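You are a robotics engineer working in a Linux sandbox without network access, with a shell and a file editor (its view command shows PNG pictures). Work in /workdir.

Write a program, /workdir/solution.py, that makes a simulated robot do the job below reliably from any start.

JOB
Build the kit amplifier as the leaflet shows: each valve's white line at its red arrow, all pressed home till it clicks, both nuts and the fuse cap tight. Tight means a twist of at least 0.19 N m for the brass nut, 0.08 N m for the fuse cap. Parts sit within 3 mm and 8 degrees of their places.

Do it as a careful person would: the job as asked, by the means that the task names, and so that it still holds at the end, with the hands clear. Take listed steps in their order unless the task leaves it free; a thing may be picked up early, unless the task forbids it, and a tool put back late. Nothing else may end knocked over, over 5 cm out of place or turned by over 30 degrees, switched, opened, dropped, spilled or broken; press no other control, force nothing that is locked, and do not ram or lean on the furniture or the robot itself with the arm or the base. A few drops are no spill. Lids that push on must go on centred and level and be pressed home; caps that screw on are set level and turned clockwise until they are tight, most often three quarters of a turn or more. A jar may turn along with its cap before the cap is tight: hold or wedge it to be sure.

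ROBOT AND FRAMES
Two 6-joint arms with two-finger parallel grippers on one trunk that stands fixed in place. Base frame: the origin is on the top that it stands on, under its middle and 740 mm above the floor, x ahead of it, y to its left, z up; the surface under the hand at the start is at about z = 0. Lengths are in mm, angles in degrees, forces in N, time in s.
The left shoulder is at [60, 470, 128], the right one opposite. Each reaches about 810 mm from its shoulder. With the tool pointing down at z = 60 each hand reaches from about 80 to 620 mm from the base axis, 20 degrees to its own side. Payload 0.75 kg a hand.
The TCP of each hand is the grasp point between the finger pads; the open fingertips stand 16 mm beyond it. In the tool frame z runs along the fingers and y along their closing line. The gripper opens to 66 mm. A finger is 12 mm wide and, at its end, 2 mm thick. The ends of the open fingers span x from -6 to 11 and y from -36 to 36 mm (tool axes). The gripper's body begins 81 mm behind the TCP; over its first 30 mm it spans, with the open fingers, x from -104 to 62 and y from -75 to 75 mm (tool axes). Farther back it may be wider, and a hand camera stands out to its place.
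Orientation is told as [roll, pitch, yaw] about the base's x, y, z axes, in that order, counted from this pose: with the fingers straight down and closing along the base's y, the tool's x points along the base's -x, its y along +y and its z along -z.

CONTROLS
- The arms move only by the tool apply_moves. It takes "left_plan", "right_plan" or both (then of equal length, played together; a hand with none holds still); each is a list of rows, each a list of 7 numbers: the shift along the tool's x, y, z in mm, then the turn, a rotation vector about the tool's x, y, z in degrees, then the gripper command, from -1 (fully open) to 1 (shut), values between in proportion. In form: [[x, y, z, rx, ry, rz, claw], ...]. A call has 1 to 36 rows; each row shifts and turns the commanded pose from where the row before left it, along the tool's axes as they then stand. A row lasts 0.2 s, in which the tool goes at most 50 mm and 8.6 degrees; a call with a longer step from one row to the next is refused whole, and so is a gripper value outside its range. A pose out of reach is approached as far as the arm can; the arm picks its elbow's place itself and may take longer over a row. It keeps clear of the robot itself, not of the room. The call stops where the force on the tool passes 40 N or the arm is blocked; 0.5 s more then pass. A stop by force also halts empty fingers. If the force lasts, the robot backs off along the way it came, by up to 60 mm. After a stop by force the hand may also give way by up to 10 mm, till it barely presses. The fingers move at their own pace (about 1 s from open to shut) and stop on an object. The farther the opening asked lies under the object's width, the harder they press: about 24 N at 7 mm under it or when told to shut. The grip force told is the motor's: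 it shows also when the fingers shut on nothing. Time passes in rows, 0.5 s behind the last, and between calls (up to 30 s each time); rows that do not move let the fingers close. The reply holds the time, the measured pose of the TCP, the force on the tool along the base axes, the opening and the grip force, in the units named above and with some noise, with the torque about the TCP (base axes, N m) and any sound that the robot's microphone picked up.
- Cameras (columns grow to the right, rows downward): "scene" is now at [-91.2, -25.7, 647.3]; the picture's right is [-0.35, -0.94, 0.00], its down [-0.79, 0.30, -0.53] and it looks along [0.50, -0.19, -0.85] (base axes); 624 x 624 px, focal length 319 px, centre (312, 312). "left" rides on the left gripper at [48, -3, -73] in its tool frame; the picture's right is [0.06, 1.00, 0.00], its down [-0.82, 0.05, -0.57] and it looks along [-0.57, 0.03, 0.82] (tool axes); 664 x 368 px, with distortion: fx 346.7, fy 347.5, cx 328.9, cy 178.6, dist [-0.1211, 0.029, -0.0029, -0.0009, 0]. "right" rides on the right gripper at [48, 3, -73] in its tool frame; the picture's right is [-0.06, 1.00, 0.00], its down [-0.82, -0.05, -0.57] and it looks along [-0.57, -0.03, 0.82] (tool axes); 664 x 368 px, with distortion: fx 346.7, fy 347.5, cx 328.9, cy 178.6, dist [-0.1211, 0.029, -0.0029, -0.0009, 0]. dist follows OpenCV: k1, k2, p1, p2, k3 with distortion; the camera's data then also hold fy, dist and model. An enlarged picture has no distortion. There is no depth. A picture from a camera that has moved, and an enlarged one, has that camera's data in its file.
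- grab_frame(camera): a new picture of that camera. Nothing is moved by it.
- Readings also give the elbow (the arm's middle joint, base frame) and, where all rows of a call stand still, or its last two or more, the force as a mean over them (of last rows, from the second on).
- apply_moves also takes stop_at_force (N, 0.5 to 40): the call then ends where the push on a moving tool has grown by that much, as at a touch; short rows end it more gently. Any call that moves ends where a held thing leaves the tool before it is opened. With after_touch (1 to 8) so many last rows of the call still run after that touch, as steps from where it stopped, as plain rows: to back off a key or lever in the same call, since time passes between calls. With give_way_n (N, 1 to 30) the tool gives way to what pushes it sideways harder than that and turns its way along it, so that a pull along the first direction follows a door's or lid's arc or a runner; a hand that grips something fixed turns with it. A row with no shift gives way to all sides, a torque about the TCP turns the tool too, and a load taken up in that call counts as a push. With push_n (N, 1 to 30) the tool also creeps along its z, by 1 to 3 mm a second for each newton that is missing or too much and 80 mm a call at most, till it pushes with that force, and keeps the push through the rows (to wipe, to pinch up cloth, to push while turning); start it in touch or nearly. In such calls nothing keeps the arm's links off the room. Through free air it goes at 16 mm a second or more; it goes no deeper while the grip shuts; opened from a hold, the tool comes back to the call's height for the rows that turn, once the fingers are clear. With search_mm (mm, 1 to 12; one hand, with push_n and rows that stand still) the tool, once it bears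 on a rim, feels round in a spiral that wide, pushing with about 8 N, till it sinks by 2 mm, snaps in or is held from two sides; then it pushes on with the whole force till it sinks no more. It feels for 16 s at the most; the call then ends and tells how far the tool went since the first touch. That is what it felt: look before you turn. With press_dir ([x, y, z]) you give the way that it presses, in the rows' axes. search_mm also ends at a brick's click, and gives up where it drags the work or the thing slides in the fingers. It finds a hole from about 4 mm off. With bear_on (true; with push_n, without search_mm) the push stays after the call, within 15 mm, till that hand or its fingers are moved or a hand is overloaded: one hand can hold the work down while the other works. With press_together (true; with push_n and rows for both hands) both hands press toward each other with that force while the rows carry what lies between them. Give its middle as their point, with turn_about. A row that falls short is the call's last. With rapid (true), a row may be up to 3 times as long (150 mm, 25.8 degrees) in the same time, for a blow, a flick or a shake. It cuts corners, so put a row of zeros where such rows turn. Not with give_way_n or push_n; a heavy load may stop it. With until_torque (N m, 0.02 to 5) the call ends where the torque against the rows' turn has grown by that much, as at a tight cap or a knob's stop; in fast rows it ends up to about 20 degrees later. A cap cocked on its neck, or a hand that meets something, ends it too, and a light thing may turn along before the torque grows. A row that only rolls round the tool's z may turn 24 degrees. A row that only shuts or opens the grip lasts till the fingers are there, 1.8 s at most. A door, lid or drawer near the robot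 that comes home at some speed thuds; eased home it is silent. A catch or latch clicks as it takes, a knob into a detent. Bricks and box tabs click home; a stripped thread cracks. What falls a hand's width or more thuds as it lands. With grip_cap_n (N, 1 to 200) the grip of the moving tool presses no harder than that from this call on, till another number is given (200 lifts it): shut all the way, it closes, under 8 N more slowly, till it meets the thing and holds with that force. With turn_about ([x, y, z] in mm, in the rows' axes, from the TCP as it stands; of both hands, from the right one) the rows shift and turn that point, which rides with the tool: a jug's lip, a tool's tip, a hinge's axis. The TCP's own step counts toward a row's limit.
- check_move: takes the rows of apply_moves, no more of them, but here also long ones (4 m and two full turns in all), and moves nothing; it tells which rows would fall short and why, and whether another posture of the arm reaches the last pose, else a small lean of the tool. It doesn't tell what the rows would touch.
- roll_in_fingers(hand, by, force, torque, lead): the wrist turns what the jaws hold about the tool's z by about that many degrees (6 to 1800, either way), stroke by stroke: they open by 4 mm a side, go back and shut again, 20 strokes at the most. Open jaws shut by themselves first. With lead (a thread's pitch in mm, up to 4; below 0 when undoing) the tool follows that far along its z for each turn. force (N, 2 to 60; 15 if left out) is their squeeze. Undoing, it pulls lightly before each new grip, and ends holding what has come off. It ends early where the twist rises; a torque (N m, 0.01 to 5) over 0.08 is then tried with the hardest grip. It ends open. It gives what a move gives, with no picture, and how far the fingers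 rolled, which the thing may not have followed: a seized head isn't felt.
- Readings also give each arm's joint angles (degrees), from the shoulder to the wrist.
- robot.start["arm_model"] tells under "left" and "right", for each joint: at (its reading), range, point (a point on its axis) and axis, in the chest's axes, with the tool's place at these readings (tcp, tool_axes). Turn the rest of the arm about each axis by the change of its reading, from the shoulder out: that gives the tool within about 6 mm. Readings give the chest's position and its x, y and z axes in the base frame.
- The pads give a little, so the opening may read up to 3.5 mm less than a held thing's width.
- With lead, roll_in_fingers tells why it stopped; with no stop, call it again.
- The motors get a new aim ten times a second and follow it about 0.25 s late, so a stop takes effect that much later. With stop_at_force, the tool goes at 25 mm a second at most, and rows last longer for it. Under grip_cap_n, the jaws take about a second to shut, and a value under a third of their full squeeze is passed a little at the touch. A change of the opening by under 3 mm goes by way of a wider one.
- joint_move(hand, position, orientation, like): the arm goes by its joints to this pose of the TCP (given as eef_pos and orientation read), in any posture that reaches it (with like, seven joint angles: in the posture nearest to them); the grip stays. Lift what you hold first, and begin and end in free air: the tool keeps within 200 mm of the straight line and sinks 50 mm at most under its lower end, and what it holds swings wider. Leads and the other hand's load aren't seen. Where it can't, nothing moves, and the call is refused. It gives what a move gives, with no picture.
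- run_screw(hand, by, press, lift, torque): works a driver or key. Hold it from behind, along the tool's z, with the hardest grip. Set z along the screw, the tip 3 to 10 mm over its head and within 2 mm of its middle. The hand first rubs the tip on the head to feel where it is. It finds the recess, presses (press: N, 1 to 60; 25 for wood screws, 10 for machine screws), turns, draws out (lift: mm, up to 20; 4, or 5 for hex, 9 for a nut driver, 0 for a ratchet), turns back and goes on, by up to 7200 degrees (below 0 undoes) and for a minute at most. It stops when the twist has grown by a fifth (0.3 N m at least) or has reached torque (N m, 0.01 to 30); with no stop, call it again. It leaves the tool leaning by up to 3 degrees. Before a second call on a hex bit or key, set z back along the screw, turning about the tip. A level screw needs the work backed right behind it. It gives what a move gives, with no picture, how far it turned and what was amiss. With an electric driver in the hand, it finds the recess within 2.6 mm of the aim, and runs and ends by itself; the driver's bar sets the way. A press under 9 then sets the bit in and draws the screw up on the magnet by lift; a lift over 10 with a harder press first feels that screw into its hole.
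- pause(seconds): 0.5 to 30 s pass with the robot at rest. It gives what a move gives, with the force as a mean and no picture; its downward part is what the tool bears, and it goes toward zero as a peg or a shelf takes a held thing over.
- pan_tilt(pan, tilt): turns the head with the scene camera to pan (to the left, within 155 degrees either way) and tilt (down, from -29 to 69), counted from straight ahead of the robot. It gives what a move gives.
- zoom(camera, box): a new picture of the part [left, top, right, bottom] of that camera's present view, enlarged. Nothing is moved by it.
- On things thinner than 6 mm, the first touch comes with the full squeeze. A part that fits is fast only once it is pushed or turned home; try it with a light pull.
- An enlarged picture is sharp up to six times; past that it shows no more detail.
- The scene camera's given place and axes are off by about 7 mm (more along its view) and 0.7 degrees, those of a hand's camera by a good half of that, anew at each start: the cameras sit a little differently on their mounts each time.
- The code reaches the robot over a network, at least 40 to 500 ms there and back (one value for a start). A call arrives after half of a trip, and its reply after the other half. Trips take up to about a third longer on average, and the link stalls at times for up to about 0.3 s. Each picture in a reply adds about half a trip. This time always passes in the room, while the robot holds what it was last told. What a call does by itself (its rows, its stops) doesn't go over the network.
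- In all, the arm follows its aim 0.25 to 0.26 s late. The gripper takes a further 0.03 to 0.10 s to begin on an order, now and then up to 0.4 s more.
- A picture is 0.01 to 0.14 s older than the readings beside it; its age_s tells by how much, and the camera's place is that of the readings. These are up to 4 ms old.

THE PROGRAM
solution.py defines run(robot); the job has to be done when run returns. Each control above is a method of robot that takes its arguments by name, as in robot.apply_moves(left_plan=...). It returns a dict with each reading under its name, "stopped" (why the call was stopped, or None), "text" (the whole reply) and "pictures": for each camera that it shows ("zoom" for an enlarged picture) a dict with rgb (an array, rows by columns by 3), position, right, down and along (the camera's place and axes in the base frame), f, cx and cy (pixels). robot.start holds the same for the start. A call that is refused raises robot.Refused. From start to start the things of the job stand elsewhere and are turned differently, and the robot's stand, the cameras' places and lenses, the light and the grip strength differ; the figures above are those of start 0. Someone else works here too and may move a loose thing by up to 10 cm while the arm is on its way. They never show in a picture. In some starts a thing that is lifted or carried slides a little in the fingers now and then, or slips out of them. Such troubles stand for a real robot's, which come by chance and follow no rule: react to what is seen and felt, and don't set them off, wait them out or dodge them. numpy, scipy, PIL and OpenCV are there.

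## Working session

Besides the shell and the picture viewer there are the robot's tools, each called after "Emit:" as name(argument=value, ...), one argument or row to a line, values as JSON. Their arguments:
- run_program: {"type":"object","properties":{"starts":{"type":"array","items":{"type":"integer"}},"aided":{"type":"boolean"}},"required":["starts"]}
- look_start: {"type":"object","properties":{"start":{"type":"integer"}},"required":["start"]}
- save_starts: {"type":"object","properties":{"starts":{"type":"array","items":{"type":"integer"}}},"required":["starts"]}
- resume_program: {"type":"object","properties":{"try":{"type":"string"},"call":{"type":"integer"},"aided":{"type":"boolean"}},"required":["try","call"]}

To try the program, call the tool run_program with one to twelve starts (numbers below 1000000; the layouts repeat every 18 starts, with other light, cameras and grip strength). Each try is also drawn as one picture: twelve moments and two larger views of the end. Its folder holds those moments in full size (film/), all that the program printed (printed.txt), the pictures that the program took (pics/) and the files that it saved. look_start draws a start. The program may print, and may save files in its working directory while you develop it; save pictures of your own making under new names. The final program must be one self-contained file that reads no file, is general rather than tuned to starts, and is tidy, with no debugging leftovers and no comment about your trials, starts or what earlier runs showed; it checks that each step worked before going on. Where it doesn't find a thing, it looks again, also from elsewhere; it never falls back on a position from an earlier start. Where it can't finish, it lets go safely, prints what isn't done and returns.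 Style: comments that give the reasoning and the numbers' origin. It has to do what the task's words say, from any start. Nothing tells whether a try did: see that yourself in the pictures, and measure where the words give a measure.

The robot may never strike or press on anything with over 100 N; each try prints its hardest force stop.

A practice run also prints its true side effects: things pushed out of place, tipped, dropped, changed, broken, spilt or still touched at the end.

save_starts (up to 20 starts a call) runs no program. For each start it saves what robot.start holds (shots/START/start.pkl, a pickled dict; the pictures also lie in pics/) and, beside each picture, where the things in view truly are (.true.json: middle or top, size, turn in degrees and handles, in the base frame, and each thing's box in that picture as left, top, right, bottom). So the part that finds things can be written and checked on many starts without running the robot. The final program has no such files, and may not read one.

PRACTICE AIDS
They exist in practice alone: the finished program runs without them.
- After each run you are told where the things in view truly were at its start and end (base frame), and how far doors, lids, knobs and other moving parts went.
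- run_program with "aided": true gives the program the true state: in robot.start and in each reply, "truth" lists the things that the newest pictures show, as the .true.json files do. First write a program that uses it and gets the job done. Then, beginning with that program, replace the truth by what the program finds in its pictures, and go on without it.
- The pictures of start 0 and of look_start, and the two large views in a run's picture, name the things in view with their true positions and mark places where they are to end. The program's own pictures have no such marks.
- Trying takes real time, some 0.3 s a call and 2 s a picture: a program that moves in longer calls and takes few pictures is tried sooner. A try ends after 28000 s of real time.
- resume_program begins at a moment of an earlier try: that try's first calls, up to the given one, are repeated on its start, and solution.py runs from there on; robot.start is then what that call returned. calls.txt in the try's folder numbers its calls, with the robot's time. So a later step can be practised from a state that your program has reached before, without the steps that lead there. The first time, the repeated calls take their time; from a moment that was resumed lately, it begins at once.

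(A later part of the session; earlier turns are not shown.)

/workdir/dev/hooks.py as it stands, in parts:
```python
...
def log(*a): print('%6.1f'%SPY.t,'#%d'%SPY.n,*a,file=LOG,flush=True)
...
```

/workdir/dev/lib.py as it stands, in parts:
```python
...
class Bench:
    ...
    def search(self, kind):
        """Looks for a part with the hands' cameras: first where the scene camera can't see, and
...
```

```bash
cd /workdir && cat src/60_bench.py; cat dev/hooks.py dev/only.py dev/lg.py
```

```text
# ---------------------------------------------------------------------------------------------
# The bench: what is known to be where, and how to find out
# ---------------------------------------------------------------------------------------------

# The table within reach of the arms: x from, x to, y from, y to.
TABLE = (-60, 640, -680, 500)
AZIMUTHS = np.arange(0, 360, 10)
SPINS = np.array([turn(2, azimuth) for azimuth in AZIMUTHS])


def pointing_down(at, yaw=0.0, pitch=0.0):
    return shift(*at) @ turn(2, yaw) @ turn(1, pitch) @ TOOL_DOWN


def robot_solids():
    """The flange of the head's pole, and each arm's plate, base and the box behind it."""
    solids = [Solid(np.eye(4), 35, 52)]
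    for y in (-470, 470):
        solids += [Solid(shift(60, y), 12, 99), Solid(shift(60, y), 100, 72),
                   Solid(shift(-70, y), 65, half=(65, 60))]
    return solids


class Bench:
    """The robot and its map of the table."""

    def __init__(self, robot):
        self.robot, self.calibration = robot, Calibration()
        self.arms = [Arm(robot, name, self.calibration) for name in ("left", "right")]
        self.loose, self.mounted, self.lookalikes = [], [], []
        self.racks, self.leaflets = [], []
        # For each kind of part that a hand has lost, where that happened.
        self.lost = {}
        # Till the wall on the right is seen, it is taken to stand close by the arm's base.
        self.wall = -600.0
        # After troubles, plans get chance costs of up to this much, so that they are not repeated.
        self.whim, self.chance = 0.0, np.random.default_rng(0)
        self.overview = self.mosaic = self.clutter = None

    @property
    def chassis(self):
        return self.calibration.chassis()

    def supports(self):
        return ([shape.solid(pose) for shape, pose in self.racks]
                + [LEAFLET.solid(pose) for pose in self.leaflets]
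                + [Solid(self.chassis, PLATE + 1, half=(162, 97))] + robot_solids())

    def parts(self, but=None):
        for part in self.mounted:
            part.pose = self.chassis @ part.seat
        return [part for part in self.loose + self.mounted + self.lookalikes if part is not but]

    def solids(self, but=None):
        """All that hides things."""
        return self.supports() + [part.solid for part in self.parts(but)]

    def obstacles(self, but=None):
        """All that a hand must keep off. The robot itself gives its pole a wide berth."""
        fittings = ([(at, PLATE + height, radius) for at, radius, height, _, _ in SOCKETS]
                    + [(at, 108, 3) for at in STUDS] + [(at, 63.5, 3) for at in SHAFTS]
                    + [(LAMP, 61, 4.6), (FUSE_HOLDER, 68, 7)])
        return (self.solids(but) + [Solid(self.chassis @ shift(*at), *size) for at, *size in fittings]
                + [Solid(np.eye(4), 700, 26), Solid(np.eye(4), 40, 60),
                   Solid(shift(300, self.wall - 50), 900, half=(700, 50))])

    # Looking

    def look(self, camera, points=None, margin=12):
        """A picture with the hands masked; enlarged about some points, if those are given."""
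        if points is None:
            view = self.view(self.robot.grab_frame(camera=camera)["pictures"][camera], camera)
        else:
            whole = self.overview
            if camera != "scene":
                whole = View(self.robot.start["pictures"][camera], camera)
                whole.joints = self.calibration.arms[camera].q
            whole.pose = self.calibration.camera(whole)
            pixels, scale = whole.project(points), whole.scale(points.mean(0))
            half = np.maximum(np.ptp(pixels, axis=0) / 2 + margin * scale, 32 * scale)
            half = whole.size * np.clip((half / whole.size).max(), 1 / 12, 1 / 2)
            middle = np.clip((pixels.min(0) + pixels.max(0)) / 2, half, whole.size - half)
            view = self.view(self.zoom(camera, *middle - half, *middle + half), camera)
        return view

    def zoom(self, camera, *box):
        return self.robot.zoom(camera=camera, box=[*map(float, box)])["pictures"]["zoom"]

    def view(self, picture, camera):
        view = View(picture, camera)
        for arm in self.arms:
            if camera == arm.name:
                view.joints = arm.joints_at(view.stated @ inverse(arm.mount))
            if camera in ("scene", arm.name):
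                for piece in hand_pieces(arm.width)[:None if camera == "scene" else 4]:
                    view.cover(put(arm.pose, corners(piece)))
        view.pose = self.calibration.camera(view)
        return view

    def fit_chassis(self, view, wide=False, learn=True, hiding=()):
        """Fits the chassis to a view; if that holds, the calibration learns from it."""
        def outline(view, pose):
            rows = chassis_outline(put(inverse(pose), view.eye))
            return unhidden(np.column_stack([put(pose, rows[:, :3]), rows]), view.eye, hiding)[:, 3:]

        hiding = [*hiding, *(part.solid for part in self.parts() if part in self.mounted)]
        slopes, noise, expected = self.calibration.apparent(view)
        if not learn:
            expected = expected + np.diag([1.5, 1.5, 0.5, 0.1, 0.1, 0.3]) ** 2
        starts = [self.chassis]
        if wide:
            # Before calibration a hand's camera points wrong by up to 10 degrees, about any axis.
            edges, starts = EdgeMap(view, 2, 1.0), []
            for pose in (self.chassis @ turn(2, yaw) for yaw in (-8, -5, -2.5, 0, 2.5, 5, 8)):
                offset = edges.best(moved(pose, outline(view, pose)), 70)[1]
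                swing = np.r_[0, 0, 0, np.degrees(offset[::-1] / view.focal * (-1, 1)), 0]
                starts.append(view.pose @ twist(swing) @ inverse(view.pose) @ pose)
        reaches = (8, 6, 4, 3, 2, 2)[0 if wide else 1:]
        fit = max((Fit([view], outline, self.chassis, expected, reaches, start) for start in starts),
                  key=lambda fit: fit.hits)
        # True fits have 70 to 90 % of their samples on edges, false ones under 50 %.
        fit.sound = fit.support > 0.6 and fit.hits > 25
        if learn and fit.sound:
            self.calibration.learn(view, fit, slopes, noise)
        return fit

    def find_chassis(self):
        self.overview = self.look("scene")
        for rough in [self.chassis] * bool(self.racks) + chassis_candidates(self.overview):
            self.calibration.free_chassis(rough)
            plate = put(rough, rectangle(-150, 150, -95, 95, PLATE, 30)[:, :3])
            if self.fit_chassis(self.look("scene", plate, 25), wide=True).sound:
                return
        raise Trouble("the chassis is not to be seen")

    def calibrate(self):
        """Each hand looks at the chassis from five sides, high above all that stands about."""
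        for arm in self.arms:
            higher = lifted(arm.pose, max(230 - arm.pose[2, 3], 0))
            stops = [q for q in map(arm.solve, (higher, self.home(arm))) if q is not None]
            arm.sync()
            arm.follow(arm.sweep(*stops))
        self.robot.pan_tilt(pan=0, tilt=60)
        self.find_chassis()
        for arm in self.arms:
            middle, good = self.chassis[:3, 3], 0
            for aside, pitch, height, back in ((0, 0, 220, 90), (60, 0, 190, 70), (0, -25, 190, 110),
                                               (-60, 0, 190, 70), (0, 15, 200, 70)):
                yaw = heading(middle - arm.shoulder) + aside
                way = (middle - put(turn(2, yaw), back * EX) - arm.shoulder) * (1, 1, 0)
                at = arm.shoulder * (1, 1, 0) + unit(way) * min(length(way), 470) + height * EZ
                q = arm.solve(pointing_down(at, yaw, pitch))
                if q is not None:
                    arm.sync()
                    arm.follow(arm.sweep(q))
                    good += self.fit_chassis(self.look(arm.name), wide=good < 3).sound
            arm.follow(arm.sweep(arm.reach(self.home(arm))))
            if good < 3:
                raise Trouble(f"the {arm.name} hand's camera does not make out the chassis")

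    def survey(self):
        """Maps the table from eight enlarged pictures of the scene camera, joined into one."""
        for arm in self.arms:
            self.park(arm)
        self.find_chassis()
        side = int(0.48 * self.overview.focal[0])
        tiles = [[self.zoom("scene", x, y, x + side, y + side) for x in 312 + side * np.arange(-2, 2)]
                 for y in (322 - side, 322)]
        joined = np.vstack([np.hstack([tile["rgb"] for tile in row]) for row in tiles])
        self.mosaic = self.view({**tiles[0][0], "rgb": joined}, "scene")
        self.overview.pose = self.mosaic.pose
        if not self.racks:
            self.map_furniture()
        self.map_parts()

    def map_furniture(self):
        self.wall = min(self.wall, table_end(self.overview) + 4)
        for _ in range(2):
            pose = find_furniture([self.overview, self.mosaic], LEAFLET, range(-24, 25, 2),
                                  (380, 710, -500, 930), self.supports()[:-7])
            self.leaflets += [pose] * (pose is not None)
        for rack in RACKS:
            pose = find_furniture([self.mosaic], rack, range(-6, 7, 2), TABLE, self.supports()[:-7])
            self.racks += [(rack, pose)] * (pose is not None)

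    def map_parts(self):
        """Forgets the parts that are no longer where they were, and finds all that are missing."""
        def gone(part):
            hiding = in_the_way(self.solids(part), view, part.kind, part.pose)
            shown = unhidden(put(part.pose, part.kind.points), view.eye, hiding)
            return (view.shows(view.project(shown)).sum() > 0.5 * len(part.kind.points)
                    and recognised(view, part.kind, part.pose, STANDING, hiding, 2).score < 0.35)

        view = self.mosaic
        self.loose, self.lookalikes = ([part for part in parts if not gone(part)]
                                       for parts in (self.loose, self.lookalikes))
        self.adopt([view], self.missing(), TABLE)
        plate = Solid(self.chassis, PLATE, half=(150, 95))
        self.adopt([view], {kind: 1 for kind in self.missing() if kind in self.lost},
                   np.c_[plate.low, plate.high][:2].ravel(), PLATE)
        # Edges that no known thing explains may be those of something low, like another kit's parts.
        plain = view.without(self.solids())
        plain.covered = cv2.dilate(plain.covered, np.ones((9, 9)))
        edges = np.clip((view.slopes - 3) / 6, 0, 1) * (plain.covered == 0)
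        self.clutter = cv2.GaussianBlur(edges.astype(np.float32), (0, 0), 3 * view.scale(300 * EX))

    def missing(self):
        have = [part.kind for part in self.loose + self.mounted]
        return {kind: kind.count - have.count(kind) for kind in KINDS if have.count(kind) < kind.count}

    def adopt(self, views, wanted, zone, level=0.0):
        found = find_parts(views, wanted, zone, self.supports(), self.racks, self.parts(), level)
        self.loose += found
        self.wall = min([self.wall] + [part.centre[1] - 75 for part in found])
        return found

    def cluttered(self, points):
        """How much unexplained detail the scene camera saw at some points, from 0 to 1."""
        return self.mosaic.sample(self.mosaic.project(points), self.clutter)[..., 0]

    def in_sight(self, view, points):
        """Which points a view shows."""
        shown = view.shows(view.project(points))
        for solid in self.solids():
            shown &= ~solid.hides(points, view.eye)
        return shown

    def search(self, kind):
        """Looks for a part with the hands' cameras: first where the scene camera can't see, and
        near where it was lost. Failing that, what was turned down before gets another look."""
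        x, y = np.meshgrid(np.arange(*TABLE[:2], 20), np.arange(*TABLE[2:], 20))
        spots = np.stack([x.ravel(), y.ravel(), 0.0 * x.ravel() + 14], 1)
        if kind in self.lost:
            spots[Solid(self.chassis, PLATE, half=(150, 95)).gap(spots) < 0, 2] += PLATE
        far = np.min([length(spots - arm.shoulder) for arm in self.arms], 0)
        free = np.min([solid.gap(spots) for solid in self.supports()], 0) > 12
        costs = (3 * length(spots - self.lost[kind]) if kind in self.lost else far)
        order = np.argsort(costs + 600 * self.in_sight(self.mosaic, spots))
        spots = spots[order][(free & (far < 660))[order]]
        while len(spots):
            level = spots[:, 2] == spots[0, 2]
            near = level & (length(spots - spots[0]) < 70)
            middle = spots[near].mean(0)
            view = self.look_from_above(middle)
            if view is not None:
                zone = np.repeat(middle[:2], 2) + (-130, 130, -130, 130)
                if self.adopt([view], {kind: 1}, zone, middle[2] - 14):
                    return
                near = level & (length(spots - middle) < 110) & self.in_sight(view, spots)
            near[0] = True
            spots = spots[~near]
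        doubted = [part for part in self.lookalikes if part.kind is kind]
        if not doubted:
            raise Trouble(f"no {kind.name} is to be found")
        self.lookalikes.remove(doubted[0])
        self.loose.append(doubted[0])

    def look_from_above(self, point):
        """A hand's picture of a point from 230 mm away; None if no hand has a clear view."""
        arm = min(self.arms, key=lambda arm: length(arm.shoulder - point))
        # The camera looks between the fingers at this point of the tool frame.
        aim = put(arm.mount, 230 * unit(np.array([0, -0.2, 1])))
        tilts = np.array([turn(1, tilt) for tilt in (0, 20, -20, 40)])
        tools = (shift(*point) @ SPINS[::3, None, None] @ tilts[:, None] @ SPINS[::3] @ TOOL_DOWN
                 @ shift(*-aim)).reshape(-1, 4, 4)
        eyes = (tools @ arm.mount)[:, :3, 3]
        costs = self.strain(arm, tools) + 8 * (1 - unit(eyes - point)[:, 2])
        hand = np.vstack([BODY_POINTS, finger_points(OPENING)])
        for k in np.argsort(costs)[:min(np.isfinite(costs).sum(), 100)]:
            if (len(unhidden(point[None], eyes[k], self.supports()))
                    and clearances(self.obstacles(), tools[k:k + 1], hand) > 15):
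                self.take_turn(arm)
                arm.set_opening(OPENING)
                self.travel(arm, tools[k])
                return self.look(arm.name)
        return None

    # Moving about

    def strain(self, arm, tools):
        """What a posture costs: nothing with all joints well within their ranges, infinity beyond.

        The elbow has the widest margin, since the joints jitter when the arm is nearly straight.
        """
        q = joints(arm.shoulder, tools) - self.calibration.offsets(arm.name, np.zeros(6))
        low, high = q - JOINT_LOW, JOINT_HIGH - q
        cramped = np.maximum(1 - np.minimum(low / (20, 20, 45, 30, 20, 20), high / 15), 0)
        cost = cramped ** 2 @ (4, 4, 7, 4, 4, 2) + (q[..., 3] / 60) ** 2
        possible = (np.minimum(low, high) > 3).all(-1) & (arm.elbow_y(q) > self.wall + 6)
        return np.where(possible, cost, np.inf)

    @staticmethod
    def home(arm):
        """Where a hand waits: out of the other's way and of the scene camera's view of the table."""
        return pointing_down((300, arm.shoulder[1], 280))

    def park(self, arm):
        if length(arm.pose[:3, 3] - self.home(arm)[:3, 3]) > 60:
            self.travel(arm, self.home(arm))

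    def take_turn(self, arm):
        for other in self.arms:
            if other is not arm:
                self.park(other)

    def travel(self, arm, goal):
        """Takes a hand, and what it holds, through free air to a pose."""
        width = arm.width if arm.load else max(arm.width, (1 - arm.claw) * OPENING / 2)
        points = [BODY_POINTS, finger_points(width)]
        if arm.load:
            points.append(put(arm.hold, arm.load.kind.points))
        arm.sync()
        stops = route(arm, goal, self.obstacles(arm.load), np.vstack(points), self.wall)
        arm.follow(arm.sweep(*stops))
import pickle, time, traceback, sys, os, inspect
np.set_printoptions(precision=1, suppress=True, linewidth=220)
START=int(os.getcwd().split('start')[-1]) if 'start' in os.path.basename(os.getcwd()) else -1
LOG=open('log.txt','w')
def log(*a): print('%6.1f'%SPY.t,'#%d'%SPY.n,*a,file=LOG,flush=True)
TN={TRANSFORMER:'output transformer',CAPACITOR:'plug-in capacitor'}
class Spy:
    """dev only: logs every call"""
    def __init__(s, robot):
        s._r=robot; s.start=robot.start; s.Refused=robot.Refused; s.log=[]; s.n=0; s.truth=robot.start.get('truth') or []; s.t=0; s.pics=[]; s.bench=None
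    def __getattr__(s, name):
        def call(**kw):
            try: r=getattr(s._r,name)(**kw)
            except s.Refused as e: log('REFUSED',name,str(e)[:200]); raise
            s.n+=1; s.t=r.get('t',s.t)
            if r.get('pictures'): s.truth=r.get('truth') or []
            s.log.append(dict(n=s.n,name=name,kw=kw,by=[f.f_code.co_name for f in frames()][:7],r={k:v for k,v in r.items() if k not in('pictures','truth','text')}))
            extra=[l.split('; the commanded')[0] for l in r['text'].split('\n') if not l.startswith(('t:','left_','right_','chest','head pan','left joints','right joints','taken')) and 'it has an f' not in l and l.strip()]
            extra=[l for l in extra if not l.startswith('stops so far')]
            if extra and name not in('grab_frame','zoom') and 'every row' not in extra[0]: log('      [%s]'%name,' | '.join(extra))
            return r
        return call
def frames():
    f=sys._getframe(2)
    while f: yield f; f=f.f_back
def true_of(kind,near):
    c=[t for t in SPY.truth if t['name']==TN.get(kind,kind.name)]
    t=min(c,key=lambda t:length(np.array(t['centre'])-near),default=None)
    return t if t and length(np.array(t['centre'])-near)<120 else None
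def world():
    """true frame -> my frame, by the chassis"""
    c=[t for t in SPY.truth if 'chassis' in t['name']]
    if c: SPY.W=SPY.bench.chassis@inverse(shift(*c[0]['centre'][:2])@turn(2,c[0]['yaw']))
    return getattr(SPY,'W',np.eye(4))
def vs_truth(kind,pose):
    W=world(); c=put(pose,kind.middle); t=true_of(kind,put(inverse(W),c))
    if not t: return 'no truth'
    return 'true-mine %s yaw %.0f tilt %s z %s'%(put(W,t['centre'])-c,wrap(t['yaw']+heading(W[:,0])-heading(pose[:,0])),t.get('tilt'),t.get('foot_top_z'))
def hook(cls,name,before=None,after=None):
    f=getattr(cls,name)
    def g(self,*a,**k):
        x=before(self,*a,**k) if before else None
        r=f(self,*a,**k)
        if after: after(self,r,x,*a,**k)
        return r
    g.__code__=g.__code__.replace(co_name='_'); setattr(cls,name,g)
def keep_view(b,v,x,pic,cam):
    by=[f.f_code.co_name for f in frames() if f.f_code.co_name not in('_','look','close_look')]
    SPY.pics.append(dict(n=SPY.n,t=SPY.t,p={**{k:q for k,q in pic.items() if k!='rgb'},'png':cv2.imencode('.webp',pic['rgb'],[cv2.IMWRITE_WEBP_QUALITY,95])[1]},cam=cam,pose=v.pose,tag=by[0],by=by[:4],chassis=b.chassis,tool={a.name:(a.pose,a.width) for a in b.arms},truth=SPY.truth,
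        parts=[(KINDS.index(p.kind),p.pose,p in b.mounted) for p in b.parts()]))
hook(Bench,'view',after=keep_view)
def looked(h,r,x,part,pose,spread,reach,camera=None):
    v,seen=r; p=SPY.pics[-1]; p.update(kind=KINDS.index(part.kind),guess=pose,spread=spread,seen=seen.pose,score=seen.score)
    d=untwist(inverse(h.arm.pose)@seen.pose@shift(*part.kind.middle))[:3]-untwist(inverse(h.arm.pose)@pose@shift(*part.kind.middle))[:3]
    log('   look',p['tag'],'%.2f'%seen.score,'moved(tool)',d,'turn %.1f'%angle(pose[:3,2],seen.pose[:3,2]),'w',h.arm.width,vs_truth(part.kind,seen.pose))
hook(Handler,'close_look',after=looked)
hook(Bench,'fit_chassis',before=lambda b,*a,**k:b.chassis,after=lambda b,f,x,v,*a,**k:log('   chassis',v.camera,'sup %.2f hits %d'%(f.support,f.hits),untwist(inverse(x)@f.pose),'' if f.sound else 'UNSOUND',a,k.get('learn','')))
hook(Handler,'pick',before=lambda h,p,g,o:log('PICK',p.kind.name,h.arm.name,'at',p.centre,'lean %.0f'%lean(p.pose),'tilt %.0f'%angle(g[:3,2],-EZ),'open',o,'score %.2f'%p.score))
hook(Handler,'set_down',before=lambda h,p:(log('SET DOWN',p[:3,3]),h.arm.load)[1],after=lambda h,r,p,pose:h.close_look(p,p.pose,ENLARGED*np.array([6,6,.5,.2,.2,.1]),8) if EXTRA else None)
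def mounted(h,r,p,place):
    h.bench.parts(); log('   mounted',vs_truth(p.kind,p.pose),'likeness %.2f'%likeness([LASTVIEW[0]],p.kind,p.pose,h.bench.solids(p)))
LASTVIEW=[None]; hook(Bench,'look',after=lambda b,v,x,*a,**k:LASTVIEW.__setitem__(0,v))
hook(Handler,'mount',before=lambda h,pl:(log('MOUNT',pl.kind.name,pl.seat[:2,3]),h.arm.load)[1],after=mounted)
SEAT=[None]
def state(a,tag):
    r=a.reply; n=a.name
    log('    ',tag,untwist(inverse(SEAT[0])@a.pose@a.hold) if a.load and SEAT[0] is not None else '','F',r.get(n+'_mean force',r[n+'_wrist_force']),r[n+'_moment'],'w',a.width,'' if a.synced else 'unsynced')
hook(Handler,'insert',before=lambda h,s,pl:SEAT.__setitem__(0,s),after=lambda h,r,x,s,pl:(log('   inserted',r,h.arm.sounds,'tool lean %.0f'%angle(h.arm.pose[:3,2],-EZ)),SEAT.__setitem__(0,None)))
DIP=[None]
def settled(a,r,x,goal,within,point=(0,0,0),way=EZ):
    m=put(a.pose,point)-put(goal,point); DIP[0]=m-way*m[2]/way[2]
hook(Arm,'settle',after=settled)
hook(Arm,'dip',before=lambda a,*x,**k:SPY.n,after=lambda a,r,n,*x,**k:state(a,'dip(%d) %.1f miss %s'%(SPY.n-n,r,DIP[0][:2])))
hook(Handler,'lower',after=lambda h,r,x,p,ht,st:state(h.arm,'lower %.0f'%ht))
hook(Arm,'press',after=lambda a,r,x,f,*aa,**k:state(a,'press %d %s'%(f,k or '')))
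hook(Handler,'find_line',after=lambda h,r,x:log('   line',h.arm.load.marked))
_agreed=agreed_line
def agreed_line(c):
    r=_agreed(c); log('     contrast max %.0f at %d ->'%(np.nanmax(c[-1]),np.nanargmax(c[-1])) if np.isfinite(c[-1]).any() else 'nan',r); return r
hook(Handler,'press_home',before=lambda h,p,g:log('PRESS HOME',p.kind.name,h.arm.name),after=lambda h,r,x,p,g:log('   pressed %.1f'%r,h.arm.sounds))
WINDS=[]
hook(Arm,'wind',after=lambda a,r,x,c:WINDS.append(r))
def stroked(h,r,x,p,g,span,tq):
    log('    stroke from %d gone %d aim %.2f'%(p.turned,r[0],tq),'w %.1f->%.1f'%(x[1],h.arm.width),'g',h.arm.reply[h.arm.name+'_gripper_force'],'drift',(h.arm.pose@inverse(g)-x[0])[:3,3],' '.join('%d'%round(100*w) for w in WINDS)); WINDS.clear()
hook(Handler,'stroke',before=lambda h,p,g,*a:(h.arm.pose@inverse(g),h.arm.width),after=stroked)
hook(Arm,'permits',after=lambda a,r,x,*p:None if r and len(p)==2 else log('    permits',r,'r %.0f z %.0f lean %.0f'%(length((p[-2][:3,3]-a.shoulder)[:2]),p[-2][2,3],angle(p[-2][:3,2],-EZ))))
hook(Handler,'tighten',before=lambda h,p,g,s,o:log('TIGHTEN',p.kind.name,h.arm.name,'span',s,'open',o,'tilt %.0f'%angle(g[:3,2],-EZ)),after=lambda h,r,x,p,*a:(h.bench.parts(),h.bench.look(h.arm.name),log('   tightened',vs_truth(p.kind,p.pose))) if EXTRA else None)
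hook(Bench,'survey',before=lambda b:log('SURVEY'),after=lambda b,r,x:log('   missing',[k.name for k in b.missing()],'racks',len(b.racks),'leaflets',len(b.leaflets),'fallen',[p.kind.name for p in b.loose if not p.upright],'min score %.2f'%min([p.score for p in b.loose]+[1])))
hook(Bench,'search',before=lambda b,k:log('SEARCH',k.name))
hook(Job,'recover',before=lambda j,s:log('RECOVER'))
def snapshot():
    b=SPY.bench
    if b is None or b.mosaic is None: return
    st=dict(x=b.calibration.x,anchor=b.calibration.anchor,wall=b.wall,racks=[(RACKS.index(r),p) for r,p in b.racks],leaflets=b.leaflets,
        parts=[(KINDS.index(p.kind),p.pose,p in b.mounted,p.marked) for p in b.parts()],arms=[(a.q,a.width,a.hold,b.parts().index(a.load) if a.load in b.parts() else None) for a in b.arms])
    pickle.dump(st,open('state%d.pkl'%SPY.n,'wb'))
def _tr(self,*a):
    snapshot()
    log('TROUBLE',*a,[f.f_code.co_name for f in frames() if f.f_code.co_name!='_'][:5])
Trouble.__init__=_tr
hook(Bench,'__init__',after=lambda b,r,x,robot:setattr(SPY,'bench',b))
EXTRA=False; ONLY={}
_steps=steps
def steps():
    return [s for i,s in enumerate(_steps()) if i in ONLY.get(START,range(99))]
_run=run
def run(robot):
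    global SPY
    SPY=Spy(robot); T=time.time(); C=time.process_time()
    try: _run(SPY)
    except Exception: traceback.print_exc(file=sys.stdout); traceback.print_exc(file=LOG)
    try:
        b=SPY.bench; b.look('scene',put(b.chassis,rectangle(-150,150,-95,95,80,30)[:,:3]),30)
        for p in b.mounted: log('END',p.kind.name,vs_truth(p.kind,b.chassis@p.seat))
    except Exception: traceback.print_exc(file=LOG)
    pickle.dump(SPY.log,open('calls.pkl','wb')); pickle.dump(SPY.pics,open('pics.pkl','wb')); import resource; print('real %.0f cpu %.0f sim %.0f calls %d began %s rss %d'%(time.time()-T,time.process_time()-C,SPY.t,SPY.n,time.strftime('%H:%M',time.gmtime(T)),resource.getrusage(resource.RUSAGE_SELF).ru_maxrss//1024))
ONLY={49:[4,5],50:[4,7,8],52:[6],53:[2],54:[4],56:[3,10],59:[4,6],62:[2,9],64:[4,5],65:[7,8],66:[6,7,8],57:[4]}
"""lg.py RUN [from [to]] [-v]: condensed log"""
import sys,re
a=[x for x in sys.argv[1:] if x not in ("-v","-c")]; v='-v' in sys.argv
lo=int(a[1]) if len(a)>1 else 0; hi=int(a[2]) if len(a)>2 else 10**9
for l in open('/workdir/runs/%s/log.txt'%a[0]):
    m=re.match(r'\s*([\d.]+) #(\d+) (.*)',l)
    if not m: print(l.rstrip()[:200]); continue
    if not lo<=int(m[2])<=hi or re.search(r'\] stops so far[^|]*$',l): continue
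    t=re.sub(r' +',' ',m[3]).replace('[ ','[').replace('-0. ','0 ').replace('0. ','0 ').replace(' (False,) False','').replace(' () ','').replace('true-mine','t-m').replace('moved(tool)','mv').replace('[apply_moves] ','')
    if "check_move" in t and "-c" not in sys.argv or "permits False" in t and "-c" not in sys.argv: continue
    if not v:
        if re.match(r' ?(hover|dip\(\d+\) -[2-9]|lower|contrast|line True|permits True)',t) or t.startswith(' press') and 'search' not in t and not t.startswith(' pressed'): continue
        c=re.match(r' chassis \w+ sup ([\d.]+)',t)
        if c and float(c[1])>0.6 and 'UNSOUND' not in t: continue
        if t.startswith(' mounted') : continue
        t=re.sub(r' F \[.*?\] \[.*?\]','',t)
    print('%d #%s %s'%(float(m[1]),m[2],t[:190]))
```

```bash
cd /workdir && python3 dev/lg.py 022_start50 0 64 | tail -14; python3 dev/lg.py 022_start50 170 330 | grep -v -E "slide|DIPTEST" | head -90
```

```text
64 #29 SURVEY
64 #39  missing [] racks 3 leaflets 2 fallen [] min score 0.61
64 #39 PICK small valve right at [311.4 -352.5 37.5] lean 0 tilt 0 open 39.0 score 0.68
95 #41  look locate 0.73 mv [-0.3 -0.1 0 ] turn 0.0 w 38.9 t-m [0 -0.5 -0.5] yaw -60 tilt 0 z [9.0, 66.0]
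108 #48  look find_line 0.57 mv [0.8 -0.2 0.2] turn 0.1 w 19.6 t-m [0 0.6 -0.3] yaw -60 tilt 0 z [189.0, 247.0]
113 #50  look find_line 0.62 mv [-2.1 1.7 -0.3] turn 0.4 w 19.6 t-m [0.4 -0.5 -0.7] yaw -60 tilt 1 z [189.0, 247.0]
121 #52  look find_line 0.47 mv [-2. -2. -0.] turn 0.0 w 19.6 t-m [0.7 -0.1 -0.5] yaw -60 tilt 1 z [189.0, 247.0]
124 #54  look find_line 0.39 mv [-0.7 -2.4 -0.2] turn 0.1 w 19.6 t-m [0.2 0.1 -0.4] yaw -60 tilt 1 z [189.0, 247.0]
124 #54 MOUNT small valve [-35. -8.]
129 #56  look check_hold 0.58 mv [-0.2 0 -0.1] turn 0.3 w 19.6 t-m [0.5 -1.6 -0.1] yaw 2 tilt 0 z [68.0, 126.0]
142 #64  dip(7) 0.2 miss [0.7 -0.3] [-1.3 1.5 7.4 0.4 0.5 0.1] w 19.6 
142 #64 DIPTEST -0.4 0.0 z 0.2 end -0.7 1.9
326 #173  dip(9) 0.4 miss [0.8 0.9] [-1. 3.5 7.6 0.3 0.9 -0.2] w 19.6 
330 #176  look check_hold 0.54 mv [0.4 1.4 0 ] turn 0.1 w 19.6 t-m [1.5 -1.9 -0.5] yaw 2 tilt 3 z [71.0, 130.0]
330 #176  HOLD change [-1.4 0.3 0 0.1 0 0 ]
342 #182  dip(2) 3.5 miss [0 -0.1] [-3.3 1.5 10.7 0.5 1. 0.1] w 19.6 
352 #188  dip(5) 3.7 miss [0.6 0.4] [0.3 1.7 10.9 0.4 1.2 0 ] w 19.6 
374 #201  heard: snap
378 #205  look confirm 0.69 mv [0.5 0.1 -0.2] turn 0.3 w 38.6 t-m [0.4 -0.3 0.8] yaw 0 tilt 0 z [51.0, 108.0]
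378 #205 PRESS HOME small valve right
393 #213  dip(6) -1.2 miss [0.6 0.2] w 0.0 
395 #214  pressed -1.2 []
395 #214 TROUBLE the small valve is not seated ['make_fast', 'advance', 'build', 'run', 'run']
395 #214 RECOVER
399 #216 SURVEY
403 #227  missing [] racks 3 leaflets 2 fallen [] min score 0.00
403 #227 PICK small valve right at [310.8 -286.6 37.5] lean 0 tilt 0 open 39.0 score 0.65
422 #229  look locate 0.69 mv [-0.4 0.2 0 ] turn 0.0 w 39.1 t-m [0.3 -0.4 -0.6] yaw -110 tilt 0 z [9.0, 66.0]
440 #240  look find_line 0.52 mv [0.5 -0.2 0.1] turn 0.4 w 19.6 t-m [-0.1 -0.1 -0.2] yaw -110 tilt 0 z [191.0, 249.0]
444 #242  look find_line 0.52 mv [1. -1.5 -0.2] turn 0.3 w 19.6 t-m [0.2 0.5 -0.6] yaw -110 tilt 0 z [190.0, 247.0]
444 #242 MOUNT small valve [-35. -8.]
450 #244  look check_hold 0.38 mv [-3.6 -2.8 0.1] turn 0.1 w 19.6 t-m [-4.8 0.3 8.2] yaw 5 tilt 33 z [103.0, 164.0]
450 #245 TROUBLE the small valve has swung in the fingers ['mount', 'deliver', 'advance', 'build', 'run']
450 #245 RECOVER
454 #246 SET DOWN [15. -245. 0.]
460 #248  look check_hold 0.41 mv [-0.1 3.3 -0.1] turn 0.1 w 19.6 t-m [-0.2 4.2 4.3] yaw 10 tilt 58 z [12.0, 65.0]
460 #249 TROUBLE out of reach ['reach', 'dip', 'dip', 'set_down', 'empty']
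460 #249 RECOVER
465 #250 SET DOWN [75. -185. 0.]
473 #252  look check_hold 0.51 mv [-1.3 -0.9 1. ] turn 0.4 w 19.6 t-m [1.1 2. 1.5] yaw 3 tilt 2 z [15.0, 73.0]
482 #256  dip(4) -1.2 miss [-0.2 0 ] [150.5 -227.6 -51.6 0 0 -150.7] w 19.6 
485 #258 SURVEY
495 #270  missing [] racks 3 leaflets 2 fallen [] min score 0.00
495 #270 PICK small valve right at [74.8 -184.7 28.5] lean 0 tilt 0 open 39.0 score 0.65
513 #272  look locate 0.71 mv [-0.9 1.2 0 ] turn 0.0 w 38.5 t-m [-0.1 0.6 0.4] yaw 3 tilt 0 z [0.0, 57.0]
533 #283  look find_line 0.60 mv [-0.4 1.2 -0.1] turn 0.3 w 20.0 t-m [-0.3 0.8 1.1] yaw 4 tilt 0 z [189.0, 246.0]
537 #285  look find_line 0.56 mv [-1. 0.9 -0.2] turn 0.1 w 20.0 t-m [-0.1 0.8 1. ] yaw 3 tilt 0 z [190.0, 247.0]
537 #285 MOUNT small valve [35. -8.]
540 #287  look check_hold 0.52 mv [0.3 0.1 -0.1] turn 0.2 w 20.0 t-m [-0.2 -0.1 1.6] yaw 1 tilt 1 z [67.0, 124.0]
549 #292  dip(4) -1.7 miss [-0.1 -0.3] [-0.5 -0.8 5.5 -0.6 -0.2 -0.3] w 20.0 
557 #296  heard: snap
557 #296  inserted True ['snap'] tool lean 0
560 #300  look confirm 0.54 mv [0.4 0 -0.1] turn 0.7 w 38.5 t-m [-0.4 0 0.9] yaw 1 tilt 0 z [51.0, 108.0]
560 #300 PICK small valve right at [301.6 -32.7 77.7] lean 0 tilt 0 open 39.0 score 0.00
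572 #303  look locate 0.49 mv [0.2 0.3 0 ] turn 0.0 w 38.5 t-m [0.3 -0.7 2.2] yaw -0 tilt 0 z [51.0, 108.0]
585 #311  heard: pop
589 #313  look find_line 0.39 mv [-1.6 -0.5 -0.1] turn 0.1 w 19.2 t-m [-1.2 1.5 1.7] yaw 1 tilt 1 z [193.0, 251.0]
592 #315  look find_line 0.48 mv [-1.6 0.4 -0.1] turn 0.0 w 19.2 t-m [-1. 0.9 1.4] yaw 1 tilt 0 z [191.0, 249.0]
592 #315 MOUNT small valve [-35. -8.]
596 #317  look check_hold 0.57 mv [-0.3 0.5 -0.1] turn 0.1 w 19.2 t-m [-0.2 -1.2 1.6] yaw 2 tilt 0 z [69.0, 126.0]
612 #326  heard: snap
612 #326  inserted True ['pop', 'snap'] tool lean 1
```

```bash
cd /workdir && python3 dev/lg.py 022_start52 39 130 -v | grep -v -E "slide|DIPTEST" | cut -c1-170 | head -40;  python3 dev/lg.py 022_start52 270 500 -v | grep -v -E "slide|DIPTEST|contrast" | cut -c1-170| head -50
```

```text
59 #39  missing [] racks 3 leaflets 2 fallen [] min score 0.60
59 #39 PICK power valve right at [475.6 -352.2 47.5] lean 0 tilt 0 open 47.0 score 0.64
91 #41  look locate 0.62 mv [2.1 2. 0 ] turn 0.0 w 47.1 t-m [0.5 -1.5 0.5] yaw -24 tilt 0 z [0.0, 95.0]
106 #49  look find_line 0.64 mv [1.4 7.9 -0.1] turn 0.3 w 28.0 t-m [7.9 -5.8 -11.4] yaw -28 tilt 1 z [179.0, 275.0]
106 #49  contrast max 0 at 137 -> (None, False)
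111 #51  look find_line 0.55 mv [7.5 -4.8 0 ] turn 0.2 w 28.0 t-m [8.7 -5.5 -11.1] yaw -27 tilt 1 z [179.0, 275.0]
111 #51  contrast max 99 at 243 -> (np.float64(243.08117623687713), False)
114 #53  look find_line 0.59 mv [4.3 -7.9 -0.1] turn 0.5 w 28.0 t-m [8.9 -5.3 -11.7] yaw -27 tilt 2 z [178.0, 274.0]
114 #53  contrast max 84 at 242 -> (np.float64(242.5740459031778), True)
114 #53  line True
114 #53 MOUNT power valve [-100 -12.]
120 #55  look check_hold 0.33 mv [-0.3 0 -0.1] turn 0.3 w 28.0 t-m [-0.4 -0.3 -11.2] yaw 0 tilt 1 z [61.0, 157.0]
120 #57  chassis right sup 0.74 hits 123 [0.4 -0.3 0 0 0 -0.2]
134 #64  dip(7) 3.2 miss [0.5 -1. ] [0.2 -0.7 13.4 0 -0.3 0.3] F [-0.9, -5.0, 7.7] [-0.16, -0.15, 0.0] w 28.0 
149 #74  dip(9) 3.4 miss [0 -1.9] [0.6 -0.3 13.6 -0.2 -0.1 0 ] F [-1.7, -6.6, 9.5] [-0.32, -0.16, 0.03] w 28.0 
156 #78  dip(3) 3.3 miss [-0.2 0.5] [0.6 -0.5 13.5 0.7 -0.1 0 ] F [-2.5, -8.1, 6.3] [-0.14, -0.22, 0.02] w 28.0 
171 #88  dip(9) 3.1 miss [2.7 -1.7] [0.6 -0.1 13.3 -0.2 -0.5 0.1] F [-1.0, -12.6, 6.7] [-0.18, -0.09, 0.0] w 28.0 
178 #92  dip(3) 3.4 miss [-0.3 -0.5] [0.5 0.3 13.6 -0.1 -0.3 0.3] F [-1.6, -12.5, 6.8] [-0.18, -0.12, -0.01] w 28.0 
193 #102  dip(9) 3.3 miss [1.1 0.7] [0.5 0.1 13.5 0.7 -0.3 0.5] F [0.1, -8.3, 7.6] [-0.23, -0.15, 0.01] w 28.0 
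196 #105  look check_hold 0.46 mv [4.8 1.8 0.4] turn 0.1 w 28.0 t-m [7.7 3.6 -11.8] yaw 1 tilt 5 z [56.0, 155.0]
196 #105  HOLD change [-0.5 -0.3 0 -0.2 0.3 0 ]
210 #114  dip(9) 3.7 miss [1.8 -1.2] [1.5 1.7 13.9 0 -0.4 -0.1] F [0.8, -8.1, 8.0] [-0.33, -0.06, 0.1] w 28.2 
221 #121  dip(6) 3.3 miss [0.5 0.8] [0.9 1. 13.5 0.6 -0.2 0.1] F [0.8, -9.7, 9.0] [-0.2, -0.12, 0.11] w 28.2 
235 #130  dip(8) 3.1 miss [1.1 0.6] [0 1.1 13.2 0.2 -0.6 0.3] F [2.7, -4.1, 9.0] [-0.32, -0.05, 0.11] w 28.2 
447 #271  dip(9) 3.0 miss [-0.7 2.1] [-0.4 0.5 13.2 1.1 0.2 -0.6] F [-1.6, -7.9, 5.6] [-0.03, -0.12, -0.03] w 28.0 
451 #274  look check_hold 0.48 mv [4.6 1.8 0.4] turn 0.4 w 28.0 t-m [8.1 3. -11.2] yaw 1 tilt 4 z [58.0, 156.0]
451 #274  HOLD change [-0.6 -0.3 0.1 -0.3 0.6 0 ]
464 #282  dip(8) 3.0 miss [1.1 -0.3] [-0.9 0.3 13.2 0.3 -0.2 0.3] F [-0.2, -6.1, 5.5] [0.01, -0.04, -0.03] w 28.0 
478 #291 SLIDETEST [2. 1.1] [3. 3. 2.9 2.9 3. 2.9 2.8 3. 2.9 2.9]
481 #294  look check_hold 0.38 mv [-0.1 0 0 ] turn 0.1 w 28.0 t-m [4.5 4.4 -13.3] yaw 0 tilt 2 z [61.0, 157.0]
481 #295  HOLD change [0.1 0 0 0 0 0 ]
498 #304  dip(9) 6.6 miss [-2.4 3.3] [-2.9 7.8 16.8 1.4 0.1 -0.1] F [-0.5, -2.4, 21.1] [0.13, 0.05, 0.0] w 27.8 
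512 #313 SLIDETEST [-1.1 2. ] [6.6 6.6 6.4 6.1 6.1 5.8 5.5 5.5 5.1 5. ]
516 #316  look check_hold 0.53 mv [-3.6 0.7 -0.2] turn 0.1 w 27.8 t-m [1. 1.6 -4.1] yaw -0 tilt 0 z [61.0, 156.0]
516 #316  HOLD change [2.8 2.2 0 0 0 0 ]
523 #320  dip(4) 4.8 miss [-0.6 0 ] [1.3 0.6 15. 0.6 0.2 0.1] F [0.0, -0.4, 23.3] [-0.16, 0.04, -0.03] w 27.8 
535 #327 SLIDETEST [-2. -1.1] [4.8 4.3 4.1 3.8 3.7 3. 2.8 2.6]
538 #330  look check_hold 0.57 mv [4.7 1.8 0.3] turn 0.4 w 27.7 t-m [5.9 1.8 -2.7] yaw -0 tilt 3 z [57.0, 154.0]
538 #330  HOLD change [0.8 0.6 0 0.4 -0.6 0 ]
551 #339  dip(9) -5.9 miss [-4.2 -1.1] [-4.4 -3.6 4.3 -0.7 0.4 0.6] F [0.1, 5.8, 0.2] [0.16, 0.09, 0.0] w 27.8 
551 #339 SLIDETEST [1.1 -2. ] [-5.9]
555 #342  look check_hold 0.52 mv [5. 1.7 0.5] turn 0.0 w 27.8 t-m [7.2 1.4 -2.6] yaw 0 tilt 5 z [61.0, 160.0]
555 #342  HOLD change [-5.3 -0.8 -0.1 0 0 0 ]
569 #351  dip(9) 2.8 miss [0.5 -2.4] [0.7 -1.9 13. -0.3 -0.2 0.3] F [-1.6, -2.5, 7.5] [0.02, -0.01, -0.06] w 27.8 
584 #361  dip(9) 3.0 miss [0.1 -1.2] [-0.6 -1.4 13.2 0.3 -0.2 -0.1] F [-1.2, -2.3, 5.6] [0.11, -0.03, -0.07] w 27.8 
595 #368  dip(6) 3.0 miss [0 -0.5] [2. 0.3 13.2 -0.1 -0.3 0.7] F [0.3, 1.6, 8.5] [-0.2, 0.0, -0.02] w 27.8 
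605 #375  dip(6) 3.2 miss [-0.4 -0.3] [-0.4 0.9 13.4 0.1 0 0 ] F [-1.0, -1.2, 7.2] [-0.1, -0.01, -0.09] w 27.8 
620 #385  dip(9) 3.0 miss [0.8 -1.3] [2.2 -2.9 13.2 -0.4 -0.3 0.3] F [-1.9, -4.9, 2.8] [0.04, -0.05, -0.02] w 27.8 
633 #393  dip(7) 3.2 miss [-0.4 -0.6] [0.8 0.3 13.4 0 0 0.3] F [-1.3, -4.0, 4.1] [0.02, -0.06, -0.04] w 27.8 
647 #394  the right tool went since the first touch: [10.9, -5.0, -0.6]
647 #394  press 8 {'search_mm': 5} [11.6 -3.4 12.7 0.9 0.1 0.4] F [-0.54, 0.57, 9.65] [-0.04, 0.18, -0.04] w 27.7 unsynced
647 #394  inserted False [] tool lean 4
649 #395  lower 20 F [0.5, 0.7, -0.7] [-0.09, -0.07, -0.07] w 27.7 unsynced
650 #397  look check_hold 0.53 mv [-5.4 -0.9 -0.3] turn 0.5 w 27.7 t-m [1. 0.4 -1.9] yaw 0 tilt 1 z [65.0, 161.0]
650 #398  chassis right sup 0.72 hits 112 [0.1 0.3 0.2 0 -0.1 -0.2]
665 #407  dip(9) 1.7 miss [0 -0.4] [1.2 -0.2 11.9 -0.2 -0.8 -0.3] F [-1.2, -4.1, 2.1] [0.12, -0.09, 0.05] w 27.7 
670 #410  dip(2) -4.1 miss [-0.3 -0.1] [-0.8 -0.5 6.1 -0.4 -0.2 -0.1] F [-0.4, -1.0, -2.7] [0.35, 0.01, 0.04] w 27.7 
672 #411  heard: snap
672 #411  lower -2 [-0.2 -0.2 2. 0.3 -0.2 -0.1] F [-0.9, -1.6, 0.9] [0.0, 0.17, 0.09] w 27.7 
672 #411  inserted True ['snap'] tool lean 5
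676 #414  chassis right sup 0.84 hits 361 [0 0.2 0.2 0 0 -0.1]
676 #415  look confirm 0.69 mv [0 0.2 0 ] turn 0.4 w 46.8 t-m [0.4 0.4 1. ] yaw 0 tilt 0 z [51.0, 146.0]
676 #415  mounted t-m [0.4 0.5 1. ] yaw -0 tilt 0 z [51.0, 146.0] likeness 0.65
676 #415 PICK power valve right at [350.5 -179. 47.5] lean 0 tilt 0 open 47.0 score 0.72
682 #417  look locate 0.64 mv [0.4 0.5 0 ] turn 0.0 w 46.8 t-m [0.5 0 0.5] yaw -24 tilt 0 z [0.0, 95.0]
700 #428  look find_line 0.66 mv [-3.8 -0.6 0.3] turn 0.0 w 27.9 t-m [-1.3 0.7 0.6] yaw -24 tilt 0 z [190.0, 285.0]
705 #430  look find_line 0.64 mv [-0.7 2.4 0 ] turn 0.6 w 27.9 t-m [-1.1 0.7 1.3] yaw -24 tilt 0 z [190.0, 286.0]
708 #432  look find_line 0.60 mv [-2.3 2.3 0.3] turn 0.3 w 27.9 t-m [-1.7 0.7 1.4] yaw -24 tilt 0 z [190.0, 286.0]
708 #432  line True
708 #432 MOUNT power valve [100 -12.]
713 #434  look check_hold 0.69 mv [-0.5 0 -0.1] turn 1.1 w 27.9 t-m [1. -0.7 -0.4] yaw 0 tilt 1 z [76.0, 172.0]
713 #435  chassis right sup 0.85 hits 114 [0.1 0.8 -0.3 0 0 -0.1]
722 #439  dip(4) -4.9 miss [0.1 -0.4] [-0.3 -0.8 5.3 -0.6 0.3 0.2] F [-2.9, -4.5, -4.0] [0.09, -0.07, 0.01] w 27.9 
724 #440  lower -2 [0.1 -0.3 2.1 0.3 -0.2 -0.1] F [-0.9, -1.2, 2.1] [-0.08, 0.02, 0.03] w 27.9 
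```

```bash
cd /workdir && cat > tmp/s1.py <<'E'
import re,glob
for f in sorted(glob.glob('runs/0[12][0-9]_start*/log.txt')):
    kind=None; out=[]; cur=None
    for l in open(f):
        m=re.search(r'#(\d+) PICK (.*?) (left|right) at.*tilt (\d+)',l)
        if m: cur=[m[1],m[2],m[4],[]]; out.append(cur); continue
        m=re.search(r'#(\d+) +look (check_hold|find_line) ([\d.]+).*true-mine \[(.*?)\] yaw \S+ tilt (\S+)',l)
        if m and cur: cur[3].append((m[2][0],float(m[4].split()[2]),m[5]))
    n=len([o for o in out if o[3]])
    bad=[o for o in out if o[3] and max(abs(z) for _,z,_ in o[3][:4])>2.8]
    if n: print(f.split('/')[1],n,'; '.join('#%s %s t%s '%tuple(o[:3])+' '.join('%s%.0f/%s'%x for x in o[3][:5]) for o in bad))
E
python3 tmp/s1.py; sed -n 1,140p src/38_finding.py
```

```text
015_start10 8 #101 rectifier valve t0 c-0/0 f4/1 f4/1 f6/1 f5/1
015_start13 4 
015_start14 7 
015_start9 4 
017_start10 1 
017_start13 6 #237 pointer knob t12 c-23/0
017_start14 1 #39 fuse t0 c-0/2 c-4/3 c-4/4 c0/2
017_start9 4 
018_start13 1 
018_start17 1 
018_start9 2 
020_start45 3 
020_start46 4 
020_start47 20 #599 small valve t0 f0/1 f1/1 c2/1 c5/44 c5/56; #698 small valve t45 c0/90 f4/0 f4/1 f3/0 f2/0
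020_start48 8 #122 brass nut t12 c-3/0
022_start49 4 
022_start50 5 #227 small valve t0 f-0/0 f-1/0 c8/33 c4/58 c2/2
022_start52 2 #39 power valve t0 f-11/1 f-11/1 f-12/2 c-11/1 c-12/5
022_start53 2 
022_start54 4 #63 small valve t0 f3/1 f3/1 f3/1 f3/1 f2/0; #107 small valve t60 c5/63 c0/8
022_start56 4 
022_start57 3 
022_start59 11 #64 small valve t60 c-8/90 f-2/81 f-1/81 f-2/82 f-2/81
022_start62 3 
022_start64 3 
022_start65 1 #133 fuse cap t25 c3/0
022_start66 5 


# ---------------------------------------------------------------------------------------------
# Finding things in a picture
# ---------------------------------------------------------------------------------------------

def seen_outline(shape, solids=()):
    """A shape's outline as Fit asks for it, less what the solids hide."""
    def outline(view, pose):
        rows = shape.outline(put(inverse(pose), view.eye))
        shown = unhidden(np.column_stack([put(pose, rows[:, :3]), rows]), view.eye, solids)
        return shown[:, 3:]
    return outline


def table_spots(view, zone, spacing, height=0.0):
    """Points of a grid over a zone (x, x, y, y) whose surroundings the view shows."""
    x, y = np.meshgrid(*[np.arange(low + spacing / 2, high + spacing / 2, spacing)
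                         for low, high in (zone[:2], zone[2:])])
    spots = np.stack([x.ravel(), y.ravel(), 0 * x.ravel() + height], 1)
    around = spots[:, None] + arc(0, 0, 0, 0.4 * spacing, 6)[:, :3]
    return spots[view.shows(view.project(around)).any(1)]


def matches(edges, shape, attitudes, zone, spacing, least):
    """Poses of a shape that score at least so much, the best first.

    An attitude is a pose but for its place on the table. Perspective changes the outline little
    within a cell of the grid, so there it is only slid about.
    """
    view, found = edges.view, []
    cells = table_spots(view, zone, spacing, put(attitudes[0], shape.middle)[2])
    cells = [cell for cell in cells if edges.busy(cell, 0.6 * spacing + shape.middle[2])]
    for attitude in attitudes:
        middle = put(attitude, shape.middle)
        for cell in cells:
            spot = np.array([*cell[:2], middle[2]])
            pose = shift(*(spot - middle)) @ attitude
            outline = shape.outline(put(inverse(pose), view.eye))
            score, offset = edges.best(moved(pose, outline[::len(outline) // 150 + 1]), 0.62 * spacing * view.scale(spot))
            if score > least:
                there = view.on_level(view.project(spot) + offset, middle[2])
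                found.append((score, shift(*(there - spot)) @ pose))
    return [pose for _, pose in sorted(found, key=lambda entry: -entry[0])]


def distinct(poses, shape, count, apart, turned=180):
    """The first so many poses, less each that is much like one before it."""
    kept, middles, axes = [], np.zeros((0, 3)), np.zeros((0, 3))
    for pose in poses:
        middle = put(pose, shape.middle)
        alike = (length(middles - middle) < apart) & (axes @ pose[:3, 2] >= np.cos(np.radians(turned)))
        if len(kept) < count and not alike.any():
            kept.append(pose)
            middles, axes = np.vstack([middles, middle]), np.vstack([axes, pose[:3, 2]])
    return kept


def likeness(views, shape, pose, solids=()):
    """How well the views show a shape at a pose: 0.5 to 0.9 if it is there, else under 0.45.

    That is its edges' mean score, less up to 0.4 for wrong colours. A glimpse counts less.
    """
    scores, misses = [], [0.0]
    for view in views:
        scores.append(agreement(view, moved(pose, seen_outline(shape, solids)(view, pose))))
        for points, colour in shape.painted(put(inverse(pose), view.eye)):
            pixels = view.project(unhidden(put(pose, points), view.eye, solids))
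            pixels = pixels[view.shows(pixels)]
            if len(pixels) > 3:
                red, green, blue = np.log(view.sample(pixels, view.rgb) + 6.0).T
                tints = np.stack([red - green, blue - green, (red + green + blue) / 3], 1)
                off = abs(tints - np.clip(tints, *np.transpose(colour))) @ (1.5, 1.5, 0.4)
                misses.append(np.percentile(off, 40))
                if colour in PLAIN:
                    misses.append(max(np.median(view.sample(pixels, view.slopes)) - 3, 0) / 15)
    scores = np.concatenate(scores)
    whole = len(shape.outline(put(inverse(pose), views[0].eye)))
    return scores.sum() / max(len(scores), 0.4 * whole, 25) - min(sum(misses), 0.4)


def find_furniture(views, shape, yaws, zone, others):
    """The pose of a large thing that stands flat, not where the others do; None if there is none."""
    def best(guesses):
        poses = [Fit(views, seen_outline(shape), guess, (8, 8, 0.01, 0.01, 0.01, 5), (8, 5, 3, 2)).pose
                 for guess in guesses]
        return max(((likeness(views, shape, pose), pose) for pose in poses), key=lambda entry: entry[0])

    edges = EdgeMap(views[0].without(others), max(3 * views[0].scale(300 * EX), 1.5))
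    spacing = 100 - 0.5 * shape.middle[2]  # A tall thing's outline changes sooner with its place.
    guesses = matches(edges, shape, [turn(2, yaw) for yaw in yaws], zone, spacing, 0.03)[:20]
    if guesses:
        # Lines that run side by side can hold a fit in the wrong place, so it is shaken once.
        pose = best(guesses)[1]
        score, pose = best([pose @ shift(x) @ turn(2, yaw) for x in (-6, 0, 6) for yaw in (-3, 0, 3)])
        if score > 0.55:
            return pose
    return None


def table_end(view):
    """The y at which the table's wood ends on the right, or goes out of sight. The wood has
    log(red / blue) over 0.4, walls under 0.15."""
    x, y = np.meshgrid(np.arange(250, 660, 10), np.arange(-560, -900, -3))
    pixels = view.project(np.stack([x, y, 0 * x], -1))
    red, _, blue = np.log(view.sample(pixels, view.rgb) + 6.0).T
    wooden = ((red - blue > 0.27).T & view.shows(pixels)).sum(1) > 5
    return min(y[wooden, 0], default=0)


def rested(kind, pose, eye, supports):
    """One picture tells distance poorly: slides a pose along the line of sight till it lies as
    low as it can without sinking into anything."""
    sight = unit(put(pose, kind.middle) - eye)
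    poses = np.array([shift(*(far * sight)) @ pose for far in np.arange(-30, 30, 0.5)])
    sunk = np.maximum(-clearances(supports, poses, kind.points), 0)
    return poses[(poses[:, 2, 3] + 3 * sunk + 100 * (sunk > 4)).argmin()]


def tipped(kind):
    """Attitudes of a part that has fallen: flat, propped on something, or on its head."""
    attitudes = [turn(2, yaw) @ turn(1, tilt) for tilt in ((90, 65) if kind.height > 50 else (90,))
                 for yaw in np.arange(0, 360, 10 if kind.height > 30 else 20)]
    if kind in (TRANSFORMER, NUT, CAPACITOR, FUSE_CAP, KNOB):
        attitudes.append(turn(1, 180))
    return [lifted(pose, -put(pose, kind.points)[:, 2].min()) for pose in attitudes]


class Part:
    """A part, where it is, and whether its line or pointer is known to follow that pose."""

    def __init__(self, kind, pose, score=0.0):
        self.kind, self.pose, self.score = kind, pose, score
        self.marked = self.laid_out = self.clicked = False
        self.place, self.seat, self.turned = None, None, 0.0

    @property
    def centre(self):
        return put(self.pose, self.kind.middle)
```

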